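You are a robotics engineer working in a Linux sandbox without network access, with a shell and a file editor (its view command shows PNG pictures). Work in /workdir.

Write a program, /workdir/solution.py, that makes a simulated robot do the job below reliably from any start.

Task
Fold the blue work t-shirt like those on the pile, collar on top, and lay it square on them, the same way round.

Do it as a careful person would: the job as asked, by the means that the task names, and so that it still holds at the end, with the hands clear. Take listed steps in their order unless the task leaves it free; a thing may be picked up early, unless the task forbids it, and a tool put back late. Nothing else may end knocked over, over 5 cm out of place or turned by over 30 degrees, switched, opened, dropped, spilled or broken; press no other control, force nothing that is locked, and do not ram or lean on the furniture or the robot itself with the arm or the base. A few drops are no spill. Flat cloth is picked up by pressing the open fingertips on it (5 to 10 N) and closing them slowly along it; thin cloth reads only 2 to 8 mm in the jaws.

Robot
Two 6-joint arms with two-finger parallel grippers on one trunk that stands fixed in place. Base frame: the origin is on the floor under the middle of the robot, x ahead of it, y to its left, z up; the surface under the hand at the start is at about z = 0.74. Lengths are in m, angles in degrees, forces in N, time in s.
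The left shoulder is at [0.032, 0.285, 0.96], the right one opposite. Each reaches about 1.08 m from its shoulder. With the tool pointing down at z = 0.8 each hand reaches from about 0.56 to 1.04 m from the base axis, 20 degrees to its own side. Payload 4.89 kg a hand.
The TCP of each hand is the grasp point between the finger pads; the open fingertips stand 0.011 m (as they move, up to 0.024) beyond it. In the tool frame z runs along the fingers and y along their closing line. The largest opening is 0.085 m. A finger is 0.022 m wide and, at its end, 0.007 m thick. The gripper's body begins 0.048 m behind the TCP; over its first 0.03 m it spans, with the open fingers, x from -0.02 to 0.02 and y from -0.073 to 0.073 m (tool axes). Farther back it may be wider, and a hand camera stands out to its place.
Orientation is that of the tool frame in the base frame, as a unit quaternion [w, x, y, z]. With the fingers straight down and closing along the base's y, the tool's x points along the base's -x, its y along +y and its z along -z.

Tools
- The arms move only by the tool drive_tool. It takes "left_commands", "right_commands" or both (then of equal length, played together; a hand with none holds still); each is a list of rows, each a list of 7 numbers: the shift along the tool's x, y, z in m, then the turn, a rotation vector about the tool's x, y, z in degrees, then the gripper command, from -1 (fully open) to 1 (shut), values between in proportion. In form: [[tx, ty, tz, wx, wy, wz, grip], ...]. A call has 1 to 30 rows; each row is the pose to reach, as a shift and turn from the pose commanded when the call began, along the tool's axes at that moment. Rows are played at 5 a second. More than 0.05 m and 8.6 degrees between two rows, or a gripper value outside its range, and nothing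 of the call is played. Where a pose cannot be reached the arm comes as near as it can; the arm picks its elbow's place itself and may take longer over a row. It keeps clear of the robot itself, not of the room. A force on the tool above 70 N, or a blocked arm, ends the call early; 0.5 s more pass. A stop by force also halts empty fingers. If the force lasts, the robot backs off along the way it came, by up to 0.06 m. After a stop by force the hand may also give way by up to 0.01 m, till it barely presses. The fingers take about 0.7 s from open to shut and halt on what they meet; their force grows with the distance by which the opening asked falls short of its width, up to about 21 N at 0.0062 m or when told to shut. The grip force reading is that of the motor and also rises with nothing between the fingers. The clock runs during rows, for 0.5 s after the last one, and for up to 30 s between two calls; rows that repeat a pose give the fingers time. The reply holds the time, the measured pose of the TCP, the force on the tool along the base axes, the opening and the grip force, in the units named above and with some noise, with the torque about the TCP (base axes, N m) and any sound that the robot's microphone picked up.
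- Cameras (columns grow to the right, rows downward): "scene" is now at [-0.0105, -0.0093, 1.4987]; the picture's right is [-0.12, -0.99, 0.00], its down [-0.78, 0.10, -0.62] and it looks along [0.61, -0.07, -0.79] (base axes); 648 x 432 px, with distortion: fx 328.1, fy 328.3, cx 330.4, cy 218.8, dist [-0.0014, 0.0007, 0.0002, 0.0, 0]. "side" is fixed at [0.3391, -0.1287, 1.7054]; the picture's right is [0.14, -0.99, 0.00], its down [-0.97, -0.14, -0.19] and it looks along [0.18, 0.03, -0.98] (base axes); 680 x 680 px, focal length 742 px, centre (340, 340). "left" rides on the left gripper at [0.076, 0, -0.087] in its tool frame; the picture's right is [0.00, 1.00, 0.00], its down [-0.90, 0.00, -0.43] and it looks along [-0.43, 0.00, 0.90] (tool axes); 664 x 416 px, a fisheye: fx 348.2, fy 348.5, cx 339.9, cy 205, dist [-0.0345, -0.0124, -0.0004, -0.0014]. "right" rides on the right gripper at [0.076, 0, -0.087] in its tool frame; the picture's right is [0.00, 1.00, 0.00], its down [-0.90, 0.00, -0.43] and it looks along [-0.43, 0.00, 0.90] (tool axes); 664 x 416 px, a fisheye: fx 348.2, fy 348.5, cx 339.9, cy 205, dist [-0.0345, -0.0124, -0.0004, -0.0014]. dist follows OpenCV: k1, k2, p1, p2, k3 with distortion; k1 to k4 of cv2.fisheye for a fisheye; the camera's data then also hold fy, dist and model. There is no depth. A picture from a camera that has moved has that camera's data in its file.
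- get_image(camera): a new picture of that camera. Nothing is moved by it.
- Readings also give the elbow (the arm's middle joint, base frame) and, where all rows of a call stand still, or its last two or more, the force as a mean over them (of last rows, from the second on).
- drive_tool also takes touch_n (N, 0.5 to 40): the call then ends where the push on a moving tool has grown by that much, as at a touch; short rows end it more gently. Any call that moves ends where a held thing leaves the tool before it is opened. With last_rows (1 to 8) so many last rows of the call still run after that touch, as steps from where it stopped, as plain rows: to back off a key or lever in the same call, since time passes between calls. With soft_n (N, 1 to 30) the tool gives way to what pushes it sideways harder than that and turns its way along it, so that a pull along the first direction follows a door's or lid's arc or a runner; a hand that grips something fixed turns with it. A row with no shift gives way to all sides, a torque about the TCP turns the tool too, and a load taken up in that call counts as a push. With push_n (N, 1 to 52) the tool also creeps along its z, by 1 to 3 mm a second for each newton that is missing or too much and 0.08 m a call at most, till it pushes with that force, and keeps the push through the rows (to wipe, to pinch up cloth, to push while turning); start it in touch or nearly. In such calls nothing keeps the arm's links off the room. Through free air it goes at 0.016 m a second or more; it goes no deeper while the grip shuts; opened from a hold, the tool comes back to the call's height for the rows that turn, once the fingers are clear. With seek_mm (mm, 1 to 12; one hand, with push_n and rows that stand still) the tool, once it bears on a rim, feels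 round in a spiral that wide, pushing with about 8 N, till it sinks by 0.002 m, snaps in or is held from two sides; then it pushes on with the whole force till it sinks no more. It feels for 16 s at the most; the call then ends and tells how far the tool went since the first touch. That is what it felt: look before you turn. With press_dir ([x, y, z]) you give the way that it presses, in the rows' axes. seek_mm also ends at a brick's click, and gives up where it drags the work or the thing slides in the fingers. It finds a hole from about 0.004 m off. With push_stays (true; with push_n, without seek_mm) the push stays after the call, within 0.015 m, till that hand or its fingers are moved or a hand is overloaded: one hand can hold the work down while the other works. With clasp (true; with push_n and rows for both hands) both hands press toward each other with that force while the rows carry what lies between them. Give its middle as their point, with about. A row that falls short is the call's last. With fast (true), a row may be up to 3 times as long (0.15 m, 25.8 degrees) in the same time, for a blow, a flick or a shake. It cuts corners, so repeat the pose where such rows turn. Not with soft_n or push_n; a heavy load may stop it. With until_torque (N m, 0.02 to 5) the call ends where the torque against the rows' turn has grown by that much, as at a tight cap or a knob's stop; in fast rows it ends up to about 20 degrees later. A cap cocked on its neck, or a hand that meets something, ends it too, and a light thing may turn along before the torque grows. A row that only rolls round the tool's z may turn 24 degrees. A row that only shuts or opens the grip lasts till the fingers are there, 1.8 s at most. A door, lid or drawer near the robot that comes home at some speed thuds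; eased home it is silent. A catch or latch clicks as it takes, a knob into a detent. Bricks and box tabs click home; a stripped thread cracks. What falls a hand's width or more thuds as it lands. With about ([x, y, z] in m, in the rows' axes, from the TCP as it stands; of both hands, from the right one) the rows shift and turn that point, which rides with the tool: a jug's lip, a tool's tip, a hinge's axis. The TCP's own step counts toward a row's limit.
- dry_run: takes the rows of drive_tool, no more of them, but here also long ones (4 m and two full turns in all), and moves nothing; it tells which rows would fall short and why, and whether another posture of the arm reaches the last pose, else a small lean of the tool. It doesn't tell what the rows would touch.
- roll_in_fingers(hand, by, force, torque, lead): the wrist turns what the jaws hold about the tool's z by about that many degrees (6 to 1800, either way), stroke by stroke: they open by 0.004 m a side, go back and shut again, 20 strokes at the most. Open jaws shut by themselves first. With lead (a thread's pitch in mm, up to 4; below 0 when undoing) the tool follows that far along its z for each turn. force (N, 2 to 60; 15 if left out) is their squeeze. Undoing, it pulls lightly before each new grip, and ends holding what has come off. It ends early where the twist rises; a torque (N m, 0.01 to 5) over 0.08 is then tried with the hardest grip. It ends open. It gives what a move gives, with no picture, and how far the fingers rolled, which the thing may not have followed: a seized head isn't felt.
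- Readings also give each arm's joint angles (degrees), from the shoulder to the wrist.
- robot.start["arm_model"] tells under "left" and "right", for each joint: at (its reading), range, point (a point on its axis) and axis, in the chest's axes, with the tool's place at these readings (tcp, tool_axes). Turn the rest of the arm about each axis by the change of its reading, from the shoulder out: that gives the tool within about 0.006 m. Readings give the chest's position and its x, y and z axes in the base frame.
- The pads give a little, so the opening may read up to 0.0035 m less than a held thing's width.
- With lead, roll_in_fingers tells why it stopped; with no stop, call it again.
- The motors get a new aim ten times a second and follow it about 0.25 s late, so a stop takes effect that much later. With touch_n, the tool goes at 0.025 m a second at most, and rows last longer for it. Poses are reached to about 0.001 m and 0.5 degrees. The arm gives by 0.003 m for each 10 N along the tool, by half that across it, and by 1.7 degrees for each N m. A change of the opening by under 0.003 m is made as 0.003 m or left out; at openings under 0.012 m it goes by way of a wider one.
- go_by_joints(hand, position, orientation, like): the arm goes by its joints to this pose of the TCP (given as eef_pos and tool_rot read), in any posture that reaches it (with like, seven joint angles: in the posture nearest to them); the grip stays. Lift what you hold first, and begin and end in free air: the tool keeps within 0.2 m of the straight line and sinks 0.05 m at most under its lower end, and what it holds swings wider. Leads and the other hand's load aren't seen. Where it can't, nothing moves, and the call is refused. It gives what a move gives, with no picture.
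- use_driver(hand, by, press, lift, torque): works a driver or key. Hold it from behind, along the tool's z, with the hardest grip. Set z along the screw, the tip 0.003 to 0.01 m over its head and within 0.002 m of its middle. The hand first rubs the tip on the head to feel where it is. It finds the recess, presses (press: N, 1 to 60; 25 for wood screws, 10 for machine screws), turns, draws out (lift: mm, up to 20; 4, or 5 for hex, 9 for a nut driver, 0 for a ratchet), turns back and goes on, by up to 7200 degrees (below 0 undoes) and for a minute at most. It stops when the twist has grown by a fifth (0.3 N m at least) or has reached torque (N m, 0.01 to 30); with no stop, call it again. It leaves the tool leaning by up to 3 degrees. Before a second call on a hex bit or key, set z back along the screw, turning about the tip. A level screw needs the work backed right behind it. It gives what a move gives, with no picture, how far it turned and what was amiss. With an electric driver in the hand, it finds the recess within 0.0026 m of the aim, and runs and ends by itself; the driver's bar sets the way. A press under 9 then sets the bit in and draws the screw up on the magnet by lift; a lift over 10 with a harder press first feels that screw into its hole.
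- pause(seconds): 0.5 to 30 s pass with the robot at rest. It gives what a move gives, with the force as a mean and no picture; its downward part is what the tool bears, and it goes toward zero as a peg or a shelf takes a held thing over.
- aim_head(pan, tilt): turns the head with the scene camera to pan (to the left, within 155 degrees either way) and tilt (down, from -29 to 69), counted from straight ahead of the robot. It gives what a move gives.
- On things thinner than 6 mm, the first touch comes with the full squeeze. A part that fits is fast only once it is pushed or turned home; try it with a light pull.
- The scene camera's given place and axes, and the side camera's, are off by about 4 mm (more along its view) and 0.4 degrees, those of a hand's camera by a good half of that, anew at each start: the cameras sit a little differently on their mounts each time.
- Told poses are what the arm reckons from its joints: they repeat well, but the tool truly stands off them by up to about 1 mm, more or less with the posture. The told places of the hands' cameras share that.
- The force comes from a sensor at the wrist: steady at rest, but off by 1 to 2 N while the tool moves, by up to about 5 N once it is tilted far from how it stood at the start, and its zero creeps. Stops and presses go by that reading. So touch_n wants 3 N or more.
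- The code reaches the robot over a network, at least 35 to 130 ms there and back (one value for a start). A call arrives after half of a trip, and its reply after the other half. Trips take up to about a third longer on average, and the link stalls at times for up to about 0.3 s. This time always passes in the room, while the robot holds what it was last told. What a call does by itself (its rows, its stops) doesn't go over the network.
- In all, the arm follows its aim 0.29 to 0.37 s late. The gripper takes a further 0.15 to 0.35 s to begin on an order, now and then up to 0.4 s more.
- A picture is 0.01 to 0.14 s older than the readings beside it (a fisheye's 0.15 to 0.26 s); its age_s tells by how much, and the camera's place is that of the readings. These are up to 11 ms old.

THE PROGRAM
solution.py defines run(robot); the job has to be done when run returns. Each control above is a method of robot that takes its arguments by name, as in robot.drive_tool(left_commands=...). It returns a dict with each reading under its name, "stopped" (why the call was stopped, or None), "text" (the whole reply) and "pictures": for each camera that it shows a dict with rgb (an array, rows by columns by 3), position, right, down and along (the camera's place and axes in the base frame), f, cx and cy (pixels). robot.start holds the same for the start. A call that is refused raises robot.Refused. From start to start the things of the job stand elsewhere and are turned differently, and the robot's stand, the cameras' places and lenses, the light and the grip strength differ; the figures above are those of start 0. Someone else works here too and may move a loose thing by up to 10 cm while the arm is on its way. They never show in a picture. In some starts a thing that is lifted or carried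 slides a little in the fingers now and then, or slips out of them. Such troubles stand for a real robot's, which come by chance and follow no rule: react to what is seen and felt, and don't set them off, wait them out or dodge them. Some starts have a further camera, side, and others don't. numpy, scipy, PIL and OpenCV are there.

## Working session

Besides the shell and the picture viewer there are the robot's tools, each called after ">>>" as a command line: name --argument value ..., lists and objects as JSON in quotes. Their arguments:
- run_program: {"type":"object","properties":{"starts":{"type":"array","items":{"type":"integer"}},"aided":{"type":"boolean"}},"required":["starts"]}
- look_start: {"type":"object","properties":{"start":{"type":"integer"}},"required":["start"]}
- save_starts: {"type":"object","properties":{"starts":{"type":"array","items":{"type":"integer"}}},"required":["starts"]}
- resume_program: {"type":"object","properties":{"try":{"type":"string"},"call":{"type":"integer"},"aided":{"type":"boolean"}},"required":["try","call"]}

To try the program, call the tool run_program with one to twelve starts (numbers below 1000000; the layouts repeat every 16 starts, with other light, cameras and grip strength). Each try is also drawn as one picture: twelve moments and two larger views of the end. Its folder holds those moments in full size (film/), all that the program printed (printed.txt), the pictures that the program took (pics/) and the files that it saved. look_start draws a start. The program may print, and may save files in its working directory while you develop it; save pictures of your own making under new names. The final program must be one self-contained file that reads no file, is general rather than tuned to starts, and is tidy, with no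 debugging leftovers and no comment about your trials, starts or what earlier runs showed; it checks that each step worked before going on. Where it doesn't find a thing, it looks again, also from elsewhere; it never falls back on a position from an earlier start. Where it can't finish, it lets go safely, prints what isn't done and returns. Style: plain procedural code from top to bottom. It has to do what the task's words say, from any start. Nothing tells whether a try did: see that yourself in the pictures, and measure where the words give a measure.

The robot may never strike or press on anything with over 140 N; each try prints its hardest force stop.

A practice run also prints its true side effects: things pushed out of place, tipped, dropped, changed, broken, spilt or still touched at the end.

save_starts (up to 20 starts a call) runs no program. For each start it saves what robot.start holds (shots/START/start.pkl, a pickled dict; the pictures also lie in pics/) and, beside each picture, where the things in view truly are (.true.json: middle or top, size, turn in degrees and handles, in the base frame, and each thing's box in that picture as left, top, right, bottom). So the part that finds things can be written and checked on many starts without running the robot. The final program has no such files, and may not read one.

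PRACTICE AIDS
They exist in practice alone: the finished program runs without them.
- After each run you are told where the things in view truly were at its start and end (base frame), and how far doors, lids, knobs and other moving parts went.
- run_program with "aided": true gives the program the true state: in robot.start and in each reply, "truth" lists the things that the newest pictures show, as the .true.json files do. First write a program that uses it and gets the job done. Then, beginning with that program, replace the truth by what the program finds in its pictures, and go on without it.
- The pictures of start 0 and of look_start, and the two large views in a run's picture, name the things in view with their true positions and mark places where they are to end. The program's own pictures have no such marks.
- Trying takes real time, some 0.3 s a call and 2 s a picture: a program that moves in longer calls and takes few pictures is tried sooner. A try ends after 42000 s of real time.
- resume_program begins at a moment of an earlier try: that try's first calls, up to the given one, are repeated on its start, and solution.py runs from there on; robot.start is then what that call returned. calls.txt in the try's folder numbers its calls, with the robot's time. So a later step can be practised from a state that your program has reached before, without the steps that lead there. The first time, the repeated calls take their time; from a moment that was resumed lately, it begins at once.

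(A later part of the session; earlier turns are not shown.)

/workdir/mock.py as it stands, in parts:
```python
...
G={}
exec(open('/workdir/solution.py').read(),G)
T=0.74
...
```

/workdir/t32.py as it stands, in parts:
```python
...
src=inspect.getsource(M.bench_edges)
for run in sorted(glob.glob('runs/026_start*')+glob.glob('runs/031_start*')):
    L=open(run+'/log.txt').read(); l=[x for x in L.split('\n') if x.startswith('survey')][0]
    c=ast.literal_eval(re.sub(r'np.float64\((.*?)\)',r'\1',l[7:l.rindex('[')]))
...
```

View /workdir/v/m0.png

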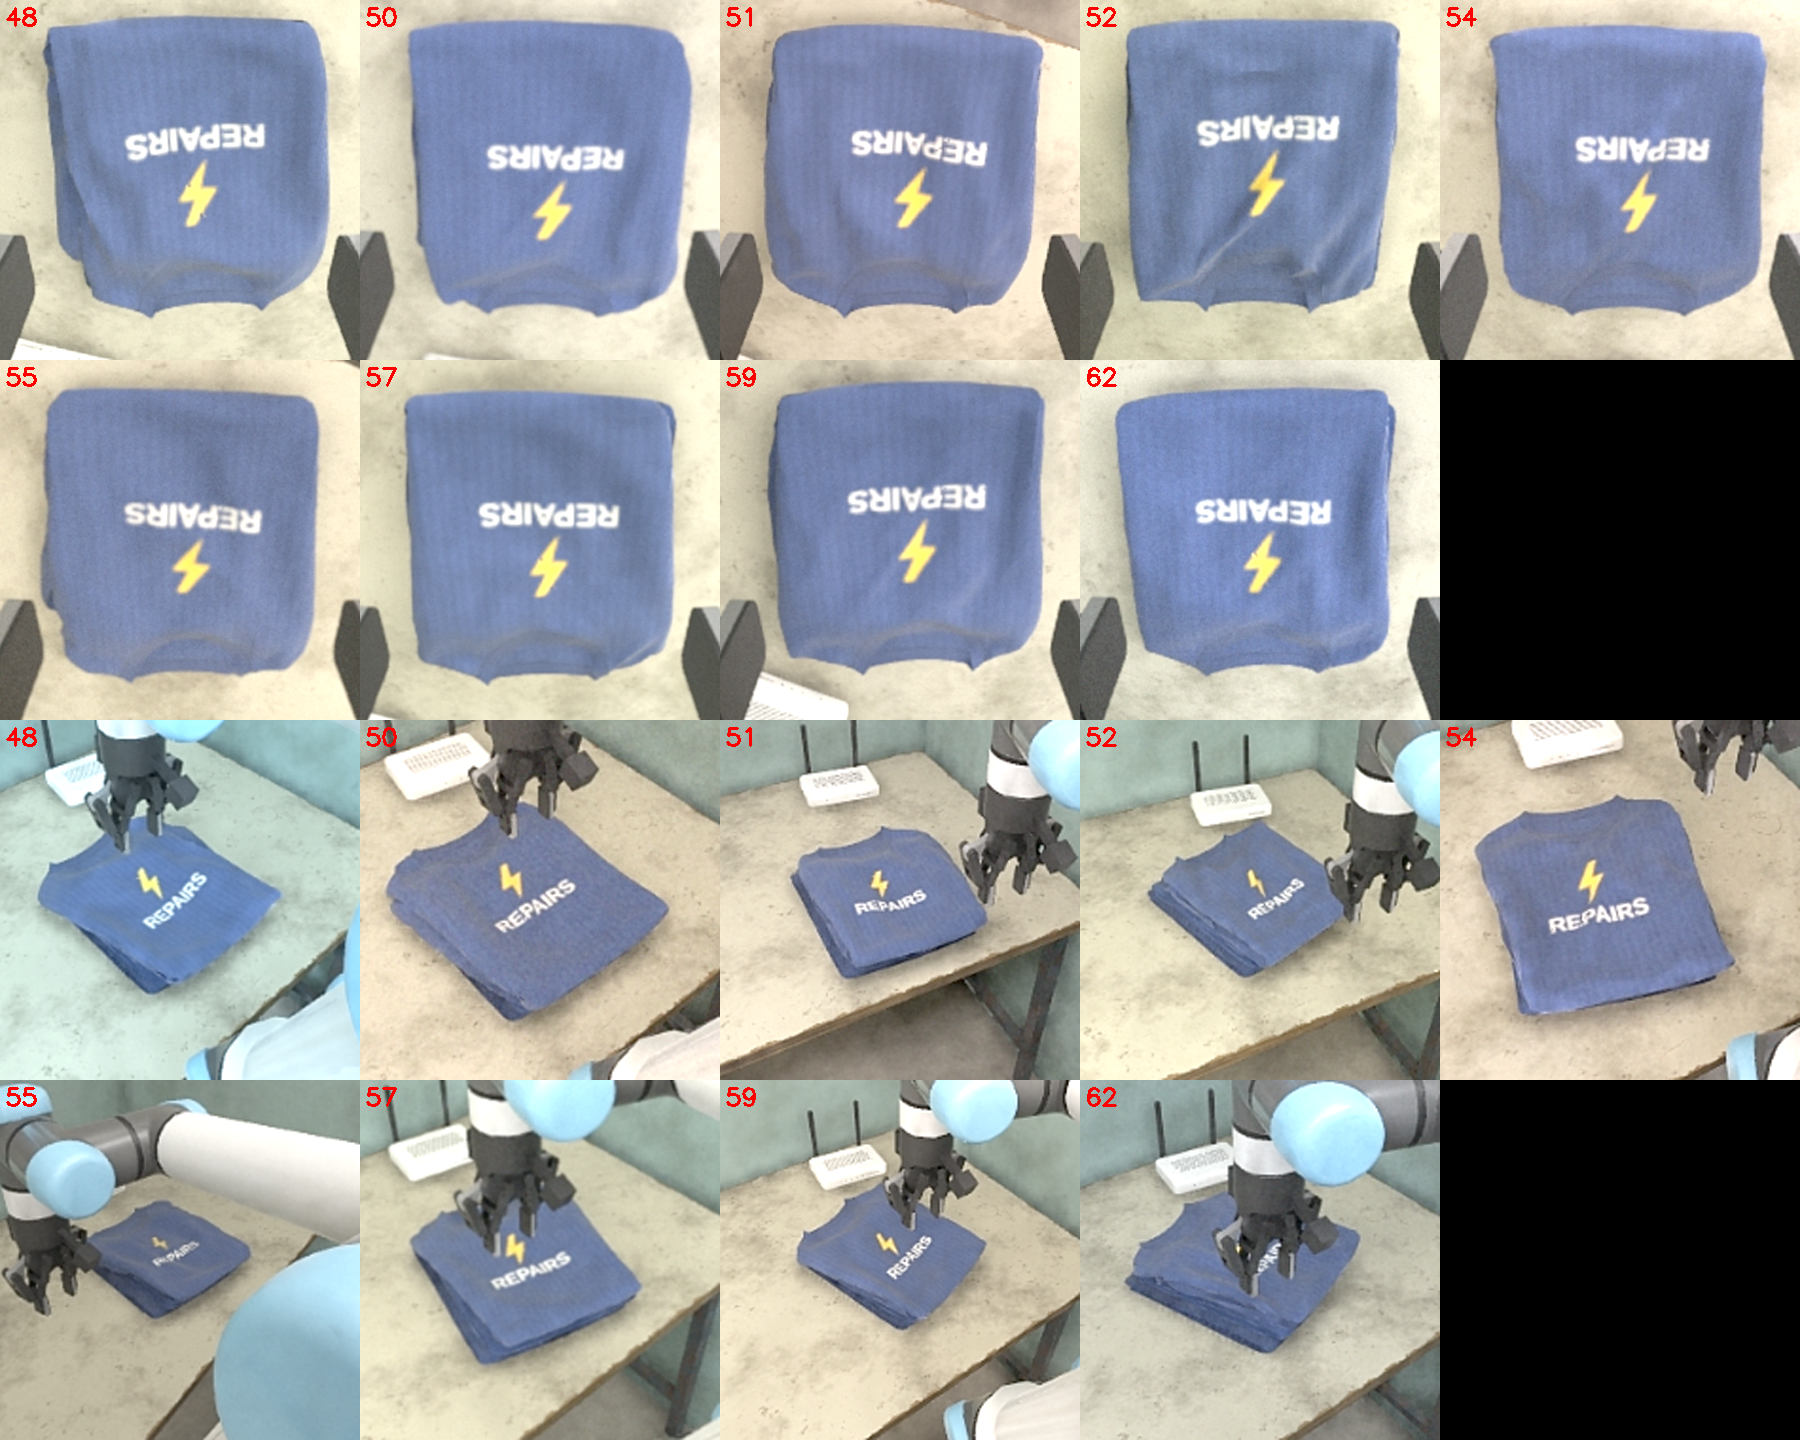

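```bash
cd /workdir && python3 - <<'EOF'
import glob,cv2,numpy as np,re
ims=[]
for d in sorted(glob.glob('runs/01[7-9]_start*')+glob.glob('runs/02[0-4]_start*')+glob.glob('runs/026_start*')):
    fs=sorted(glob.glob(d+'/d*_pile.png'))
    L=open(d+'/log.txt').read()
    if len(fs)<2 : continue
    s=open(d+'/solution.py').read(); m=re.search(r'deep=([\d.]+)',s); m2=re.search(r'^deep (\S+)',L,re.M)
    im=cv2.imread(fs[-1])[70:350,195:475]; im=(255*np.clip(im/np.percentile(im,97),0,1)**0.7).astype('u1'); im=cv2.resize(im,(300,300),interpolation=cv2.INTER_CUBIC)
    cv2.putText(im,d[5:].replace('_start',':')+' '+(m2[1] if m2 else m[1] if m else ''),(5,25),0,0.7,(0,0,255),2); ims.append(im)
C=6
while len(ims)%C: ims.append(ims[0]*0)
cv2.imwrite('v/m0.png',np.vstack([np.hstack(ims[i:i+C]) for i in range(0,len(ims),C)])); print(len(ims))
EOF
```

```text
18
```

```bash
cd /workdir && ls && wc -l dev/*.py && cat dev/fold.py
```

```text
allmock.sh
build.py
cal.py
cam.py
centre.py
crop.py
dev
ed.py
ends.py
fin.py
final.py
geo.py
geo2.py
geo3.py
geo4.py
geo5.py
holds.py
laid.py
laid2.py
laid3.py
mock.py
mont.py
old
pics
piles.py
reach.py
real.py
runs
seq.py
shots
sides.py
sim
solution.py
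st.py
start0
story.py
t1.py
t10.py
t11.py
t12.py
t13.py
t14.py
t15.py
t16.py
t17.py
t18.py
t19.py
t2.py
t20.py
t21.py
t22.py
t23.py
t24.py
t25.py
t26.py
t27.py
t28.py
t29.py
t3.py
t30.py
t31.py
t32.py
t4.py
t5.py
t6.py
t7.py
t8.py
t9.py
tops.py
track.py
tug.py
tv.py
v
zoom.py
   468 dev/core.py
     9 dev/e1.py
    17 dev/e2.py
    19 dev/e3.py
    32 dev/e4.py
    33 dev/e5.py
    68 dev/e6.py
   204 dev/e7.py
    45 dev/e8.py
    37 dev/e9.py
    99 dev/exp.py
   305 dev/fold.py
   163 dev/grip.py
   357 dev/lib.py
     7 dev/res.py
   104 dev/shape.py
   294 dev/spread.py
    74 dev/survey.py
  2335 total

# ---------------------------------------------------------------- folding

def in_hand():
    """Where the hands hold the cloth over the bench, and how the tools are turned."""
    return {h: held_point(h)[:2] for h in HANDS}, {h: pose(h)[1] for h in HANDS}


def set_free(way, width, sweep, sink=0.0, floor=TABLE):
    """Open the fingers so that those behind stay in place, sweep the cloth's end open along the way, sinking a little, and rise."""
    tips, turns = {h: fingertips(h) for h in HANDS}, in_hand()[1]
    for sweep in sweep * np.array([1, 0.85, 0.7, 0.5]):
        ends = carrying({h: tips[h] + at(way * (width / 2 + sweep), 0) for h in HANDS}, turns, way, 0, floor, {h: pose(h) for h in HANDS})
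        if ends:
            break
    else:
        raise Trouble("there is no room to let go")
    note("sweep", sweep, *[f"{h} {turns[h][:, 2].round(2)} {ends[h][1][:, 2].round(2)}" for h in HANDS])  #dbg

    def finger(h, R, opened, on, up):
        return tips[h] + at(way * (opened / 2 + on), up + opened / 2 * abs(R[2, 1])) - R[:, 2] * fingertip(opened), R, opened

    move({h: [finger(h, turns[h], s * width, 0, 0) for s in (0.5, 1, 1)] + [finger(h, ends[h][1], width, sweep, up) for up in (-sink, 0.012, 0.05)]
          for h in HANDS}, step=0.015)


def strip_x():
    return max(S["bench"]["front"] + FOLDED_WIDTH / 2 + 0.025, 0.61)


def long_edge(pic, fit, side):
    """The far (1) or near (-1) edge of the shirt."""
    toward = heading(fit[2])
    return edge_line(edge_scan(pic, placed(between([0.06 * side, 0.08], [0.06 * side, 0.6], 40), fit), side * leftward(toward), TABLE + 0.006), toward)


def fold_near_side(fit, corner, tip, far):
    """Draw the shirt nearer by its sleeve and hem corner and fold them over onto the back; returns the strip's fit."""
    inward = heading(fit[2] + 90)
    if not take_hold({"left": (tip, inward, 0.06), "right": (corner, heading(fit[2] + 135), 0.04)}, 15, S["near width"], S["near inset"], {h: inward for h in HANDS}):
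        raise Trouble("the near side could not be taken")
    starts, turns = in_hand()
    slack = sleeve_end(fit) - tip
    starts["left"] += unit(slack) * max(np.linalg.norm(slack) - 0.012, 0)
    note("slack", slack)  #dbg
    flap = {h: (crossing(far, (starts[h], inward)) - starts[h]) @ inward - STRIP for h in HANDS}
    pull = max(placed([0, 0.3], fit)[0] - strip_x(), 0.03)
    starts = {h: starts[h] - inward * pull + leftward(inward) * OUT[h] * 0.006 for h in HANDS}
    carry([({h: at(starts[h] + inward * pull * s, TABLE + 0.012) for h in HANDS}, turns, inward) for s in (0.9, 0.0)], 0.03)
    fit = np.array([*(fit[:2] - inward * pull), fit[2]])
    middle = at(placed([0, 0.3], fit), TABLE)
    pic = head_picture(middle)
    far, toward = long_edge(pic, fit, 1)
    inward = leftward(toward)
    note("far fold", far, bearing(toward), "fit", fit, "flap", *flap.values())  #dbg
    watch_hands("pulled")  #dbg
    topview("pulled", pic, lines=[[far - toward * 0.3, far + toward * 0.3]])  #dbg

    def swung(angle, short, up):
        tips = {h: at(starts[h] + inward * (flap[h] * (1 - np.cos(np.radians(angle))) - short[h]),
                      TABLE + up + S["near arc"] * flap[h] * np.sin(np.radians(angle))) for h in HANDS}
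        return tips, turns, inward, S["near tip"] * angle / 180

    short = {"left": 0.05, "right": 0.035}
    carry([swung(a, {h: short[h] * a / 180 for h in HANDS}, 0.012 + 0.01 * a / 180) for a in (40, 75, 110, 145, 180)], 0.03)
    pic = head_picture(middle)
    near = long_edge(pic, fit, -1)
    for h in HANDS:
        short[h] -= np.clip(2 * ((far - crossing(near, (starts[h], inward))) @ inward - STRIP), 0, 0.085)
    note("near fold", near[0], bearing(near[1]), "short", *short.values())  #dbg
    topview("rolled", pic, lines=[[far - toward * 0.3, far + toward * 0.3], [near[0] - near[1] * 0.3, near[0] + near[1] * 0.3]])  #dbg
    carry([swung(180, short, 0.015)], 0.02)
    set_free(inward, 0.03, S["near sweep"])
    return np.array([*(far - inward * STRIP / 2 + toward * ((fit[:2] - far) @ toward)), bearing(toward)])


def inspect_strip(guess):
    """The fit and the length of the shirt with its sides folded in."""
    pics = look_along(guess, {"left": [0, 0.16], "right": [0, 0.65]}, 0.085)
    topview("strip", pics["right"], other=pics["left"])  #dbg
    toward, outward = heading(guess[2]), leftward(heading(guess[2]))
    edges = {}
    for side in (1, -1):
        edges[side] = np.concatenate([edge_scan(pics[h], placed(between([0.03 * side, a], [0.03 * side, b], 16), guess), side * outward)
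                                      for h, a, b in (("left", 0.07, 0.3), ("right", 0.44, 0.63))])
        note("strip side", side, [(round(float((p - guess[:2]) @ toward), 2), round(float((p - guess[:2]) @ outward), 3)) for p in edges[side][::3]])  #dbg
    lines = [edge_line(edges[side], toward) for side in (1, -1)]
    axis = ((lines[0][0] + lines[1][0]) / 2, unit(lines[0][1] + lines[1][1]))
    tops = edge_scan(pics["left"], placed(between([-0.11, 0.1], [0.11, 0.1], 45), guess), -toward)
    if len(tops) < 10:
        raise Trouble("the collar is not in sight")
    fit = np.array([*(axis[0] + axis[1] * np.percentile((tops - axis[0]) @ axis[1], 5)), bearing(axis[1])])
    length = np.linalg.norm(crossing(hem_line(pics["right"], fit, -0.09, 0.09), axis) - fit[:2])
    note("strip", fit, "length", length, "width", (lines[0][0] - lines[1][0]) @ outward)  #dbg
    halves = np.abs((np.concatenate(list(edges.values())) - fit[:2]) @ leftward(axis[1]))
    note("halves", np.percentile(halves, [0, 10, 50, 90, 100]))  #dbg
    if np.percentile(np.abs(halves - STRIP / 2), 90) > S["strip tol"] or abs(length - LENGTH) > 0.035:
        raise Trouble("the sides do not lie folded in evenly")
    return fit, length, [np.median((edges[side][-4:] - fit[:2]) @ leftward(axis[1])) for side in (1, -1)]


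def hem_stations(fit, length, pull, starts):
    """The way of the hands that hold the hem: up, on by the pull, and over till they hover short of the shoulders."""
    way, start = -heading(fit[2]), (starts["left"] + starts["right"]) / 2
    part = length / 2 - 0.055
    path = [(0.0, 0.03)] + [(0.08 - on, 0.2) for on in np.linspace(min(pull, 0.08), pull, int(pull / 0.1) + 1)]
    path += [(part * (1 + along) - pull, up * part) for along, up in ((-0.3, 0.88), (0.2, 0.85), (0.5, 0.58), (0.7, 0.3))]
    return [({h: at(starts[h] + unit(starts[h] - start) * S["pull"] / 2 + way * along, TABLE + up) for h in HANDS},
             {h: down(fit[2] + 90) for h in HANDS}, way) for along, up in path]


def find_shoulders(guess, span):
    """The middle between the points of the shoulders' edge that lie so far apart, as the hands above them see it."""
    toward, found = heading(guess[2]), []
    for h in HANDS:
        pic, outward = picture(h), OUT[h] * leftward(toward)
        save(h + "_look", pic["rgb"][..., ::-1])  #dbg
        side = edge_scan(pic, placed(between([0.09 * OUT[h], 0.06], [0.09 * OUT[h], 0.12]), guess), outward, TABLE + 0.008, 0.09)
        across = np.median((side - guess[:2]) @ outward) - (STRIP - span) / 2 if len(side) else span / 2
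        top = edge_scan(pic, placed(between([(across - 0.01) * OUT[h], 0.08], [(across + 0.01) * OUT[h], 0.08]), guess), -toward, reach=0.13)
        if len(top) < 3:
            raise Trouble("the shoulders are not in sight")
        found.append(np.median(top, 0))
    note("shoulders", *found, "guess", placed([0, top_edge(span / 2)], guess))  #dbg
    return np.mean(found, 0)


def fold_hem(fit, length, sides):
    """Lay the hem over the sleeves, so far short of the top that the shirt gets as long as those on the pile; returns its fit."""
    way = -heading(fit[2])
    ways, yaws = {h: way for h in HANDS}, {h: fit[2] + 90 for h in HANDS}
    pull = max(fit[1] - max(left_end(S["pile"]) + 0.47, 0.45), 0.0)
    targets = {h: (placed([side - OUT[h] * S["hem side"], length], fit), way, 0) for h, side in zip(HANDS, sides)}
    if not any(take_hold(targets, leeway, S["hem width"], S["hem width"] / 2, ways, yaws, 0.004) for leeway in (0, 30)):
        raise Trouble("the hem could not be taken")
    starts = in_hand()[0]
    span = np.linalg.norm(starts["left"] - starts["right"])
    note("hem pull", pull, *[f"{h} {pose(h)[1][:, 2].round(2)} {yaw_of(pose(h)[1]):.0f}" for h in HANDS])  #dbg
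    carry(hem_stations(fit, length, pull, starts), 0.04)
    fit = np.array([*(find_shoulders(np.array([*(fit[:2] - way * pull), fit[2]]), span) + way * top_edge(span / 2)), fit[2]])
    carry([({h: at(placed([OUT[h] * (span + S["pull"]) / 2, S["short"] + S["hem width"] + back], fit), TABLE + up) for h in HANDS},
            {h: down(yaws[h]) for h in HANDS}, way, S["hem tip"]) for back, up in ((0.015, 0.05), (0.0, 0.022))], 0.025)
    set_free(way, 0.03, S["hem width"] + 0.012, 0.004)
    watch_hands("hem")  #dbg
    return fit


def take_fold(fit):
    """Pinch the fold of the packet near both its ends."""
    way, depth = -heading(fit[2]), (LENGTH + S["short"]) / 2 - 0.02
    ways, yaws = {h: way for h in HANDS}, {h: fit[2] + 90 for h in HANDS}
    targets = {h: (placed([OUT[h] * (STRIP / 2 - S["fold side"]), depth], fit), way, 0) for h in HANDS}
    if not any(take_hold(targets, leeway, S["fold width"], S["fold inset"], ways, yaws, 0.004) for leeway in (0, 30)):
        raise Trouble("the fold could not be taken")
    watch_hands("fold")  #dbg


def watch_hands(name):  #dbg
    for h in HANDS: save(h + "_" + name, picture(h)["rgb"][..., ::-1])  #dbg


def watch(name, point):  #dbg
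    pic = head_picture(point)  #dbg
    save("head_" + name, pic["rgb"][..., ::-1])  #dbg
    if "side" in S["robot"].start["pictures"] or S.get("side"): save("side_" + name, S["robot"].get_image(camera="side")["pictures"]["side"]["rgb"][..., ::-1])  #dbg


# ---------------------------------------------------------------- the pile

def above_pile(fit):
    travel({"right": (*spot("right", at(placed([0, -0.17], fit), PILE_TOP + 0.36), fit[2]), 0.085)}, 0.2)
    return picture("right")


def measure_pile(guess):
    """The pile's middle and the bearing of its collar end, from the right hand's camera above it."""
    fit = np.array(guess, float)
    for attempt in range(3):
        pic = above_pile(fit)
        axis = heading(fit[2])
        try:
            sides = [edge_line(edge_scan(pic, placed(between([0.04 * s, -0.1], [0.04 * s, 0.1]), fit), s * leftward(axis), PILE_TOP - 0.01, 0.24), axis) for s in (1, -1)]
            near = edge_line(edge_scan(pic, placed(between([-0.12, -0.08], [0.12, -0.08], 20), fit), -axis, PILE_TOP - 0.01, 0.24), leftward(axis))
        except Trouble as t:
            note("pile trouble", t)  #dbg
            fit[:2] -= 0.04 * axis
            continue
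        axis = unit(sides[0][1] + sides[1][1] - leftward(near[1]))
        corners = [crossing(side, near) for side in sides]
        found = np.array([*(np.mean(corners, 0) + axis * FOLDED_LENGTH / 2), bearing(axis)])
        width = np.linalg.norm(corners[0] - corners[1])
        note("pile seen", found, width, S.get("piletruth"))  #dbg
        if np.linalg.norm(found[:2] - fit[:2]) < 0.05 and abs(width - FOLDED_WIDTH) < 0.04:
            return found
        fit = found
    raise Trouble("the pile cannot be made out")


def slide_pile(goal, tilt):
    """Push the pile sideways to the goal with both open fingertips against its foot."""
    start = S["pile"]
    side = -np.sign((goal[:2] - start[:2]) @ leftward(heading(start[2])))

    def finger(fit, gap, up):
        R = down(fit[2] - 90 * side, tilt)
        return touching(placed([side * (FOLDED_WIDTH / 2 + 0.011 + gap), 0], fit), R, 0.08, up), R, 0.08

    travel({"right": finger(start, 0.035, 0.12)}, 0.2, 0)
    move({"right": [finger(start, 0.035, 0.06), finger(start, 0.035, 0.006), finger(start, 0.005, 0.006)] + [finger(start + (goal - start) * s, 0, 0.006) for s in (0.25, 0.5, 0.75, 1)]}, step=0.025)
    move({"right": [finger(goal, 0.03, 0.008), finger(goal, 0.04, 0.16)]})
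    S["pile"] = measure_pile(goal)


def hanging_at(middle, height, angle, span, floor=TABLE):
    """The station at which the hands hold the packet's fold level about a middle, its print facing along this bearing."""
    tips = {h: at(middle + OUT[h] * leftward(heading(angle)) * span / 2, height) for h in HANDS}
    return tips, {h: down(angle + 90) for h in HANDS}, heading(angle), S["last tip"], floor


def draping(pile, span):
    """Stations that let the hanging packet down over the far edge of the pile and trail it to the near one."""
    path = [(0.19, 0.375), (0.19, 0.315), (0.13, 0.255), (0.0, 0.155), (-0.1, 0.07), (S["jaws"], S["last up"])]
    return [hanging_at(placed([0, along], pile), PILE_TOP + up, pile[2], span, PILE_TOP) for along, up in path]


def pile_in_reach(pile):
    """The nearest place to the left at which both hands can lay the shirt on the pile and let go of it without leaning too far."""
    start = carrying(*hanging_at(np.array([0.6, -0.2]), TABLE + 0.42, -20, 0.22))
    for shift in [0.0, *np.arange(0.04, 0.7, 0.03)]:
        for turn in sorted({0.0, *np.clip(np.array([5, 14, 22]) - pile[2], 0, 120 * shift)}):
            trial = pile + [0.01 - 0.12 * shift * (pile[2] > 0), max(shift - 0.02, 0) - 0.01, turn]
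            ways = route(start, draping(trial, 0.215) + [hanging_at(placed([0, -0.225], trial), PILE_TOP + S["last up"], trial[2], 0.215, PILE_TOP)])
            if ways and all(way[0][1][2, 2] < -S["steep"] and way[-1][1][2, 2] < -0.8 for way in ways.values()):
                return pile + [0, shift, turn]
    raise Trouble("the pile is out of reach")


def lay_on_pile(angle):
    """Lift the packet by its fold, which lies at this bearing from its collar, and let it down on the pile with its other face up."""
    way, hang = -heading(angle), 0.33
    starts = in_hand()[0]
    start, span = (starts["left"] + starts["right"]) / 2, np.linalg.norm(starts["left"] - starts["right"]) + S["pull"]
    ways = draping(S["pile"], span)
    risen = [*(start + way * 0.5 * hang), hang + 0.1, angle]
    goal = [*np.mean(list(ways[0][0].values()), 0)[:2], hang + 0.1, S["pile"][2]]
    path = [[*start, 0.03, angle], [*(start + way * 0.25 * hang), 0.65 * hang, angle], *np.linspace(risen, goal, 8)[:-1]]
    note("last grip", start, span, hang)  #dbg
    carry([hanging_at(np.array([x, y]), TABLE + up, turn, span) for x, y, up, turn in path] + ways[:1], 0.04, 3)
    S["stacked"] = True
    carry(ways[1:], 0.025)
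    watch_hands("down")  #dbg
    set_free(-heading(S["pile"][2]), 0.035, S["last sweep"], S["last sink"], PILE_TOP)


def on_top(pic, across, along, z):
    """Places on the pile, across and along it from its middle, and what the picture shows there."""
    places = np.stack(np.meshgrid(across, along, indexing="ij"), -1)
    return places, *lookup(pic, level(placed(places, S["pile"]), z))


def top_view(thickness):
    """How far cloth juts out over the pile with a shirt so thick on it, and the place and bearing of the lettering on top."""
    pic, steps = above_pile(S["pile"]), np.arange(-0.28, 0.28, 0.002)
    save("pile", pic["rgb"][..., ::-1])  #dbg
    found = blobs(on_top(pic, steps, steps, PILE_TOP + thickness / 3)[1], 5000)
    places, cloth, seen, tone = on_top(pic, steps, steps, PILE_TOP + thickness)
    light = places[print_on(cloth & found[0], seen, tone)] if found else []
    if len(light) < 500:
        raise Trouble("the print does not show on top of the pile")
    letters = light[np.abs(light[:, 1] - np.median(light[:, 1]) + 0.005) < 0.025]
    line = np.linalg.eigh(np.cov(letters.T))[1][:, 1]
    note("top view", places[found[0]].min(0), places[found[0]].max(0), len(light), letters.mean(0), wrap(bearing(line), 180))  #dbg
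    return (np.abs(places[found[0]]).max(0) - [FOLDED_WIDTH / 2, FOLDED_LENGTH / 2]).max(), np.array([*letters.mean(0), wrap(bearing(line), 180)])


def find_collar():
    """The place on the pile of the shirt's top, going by the seam round its collar."""
    travel({"right": (*spot("right", at(placed([0, 0.1], S["pile"]), PILE_TOP + 0.16), S["pile"][2]), 0.085)}, 0.16, 2)
    pic = picture("right")
    save("collar", pic["rgb"][..., ::-1])  #dbg
    places, cloth, seen, tone = on_top(pic, np.arange(-0.13, 0.13, 0.001), np.arange(-0.02, 0.2, 0.001), PILE_TOP + 0.01)
    plain = ~grown(~cloth | print_on(cloth, seen, tone), 7)
    if plain.mean() < 0.3:
        raise Trouble("the pile is not in sight")
    light = tone[..., 0] + tone[..., 2] / 2
    lines = cv2.GaussianBlur(light, (0, 0), 2.5) - light
    lines = np.float32(np.clip(lines / (2 * np.median(np.abs(lines[plain]))), -1, 1) * plain)
    arcs = [cv2.ellipse(np.zeros((201, 201), np.float32), (210, 100), (110, half), 0, 115, 245, 1) for half in (80, 85, 90, 95, 100)]
    match = np.max([cv2.filter2D(lines, -1, arc / arc.sum(), borderType=cv2.BORDER_CONSTANT) for arc in arcs], 0)
    top = places[np.unravel_index(match.argmax(), match.shape)] + [0, COLLAR_DEPTH]
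    note("collar", top, match.max())  #dbg
    if match.max() < 0.45:
        raise Trouble("the collar does not lie open on top")
    return top


def inspect_stack(below):
    """Check that nothing juts out over the pile and that the collar and the lettering lie where those of the shirt below do."""
    jut, letters = top_view(0.035)
    if np.abs(find_collar() - [0, COLLAR_END]).max() > 0.025:
        raise Trouble("the collar does not lie over that of the shirt below")
    if jut > 0.022 or (np.abs(letters - below - [0, 0.012, 0]) > [0.025, 0.025, 8]).any():
        raise Trouble("the shirt does not lie square on the pile")
```

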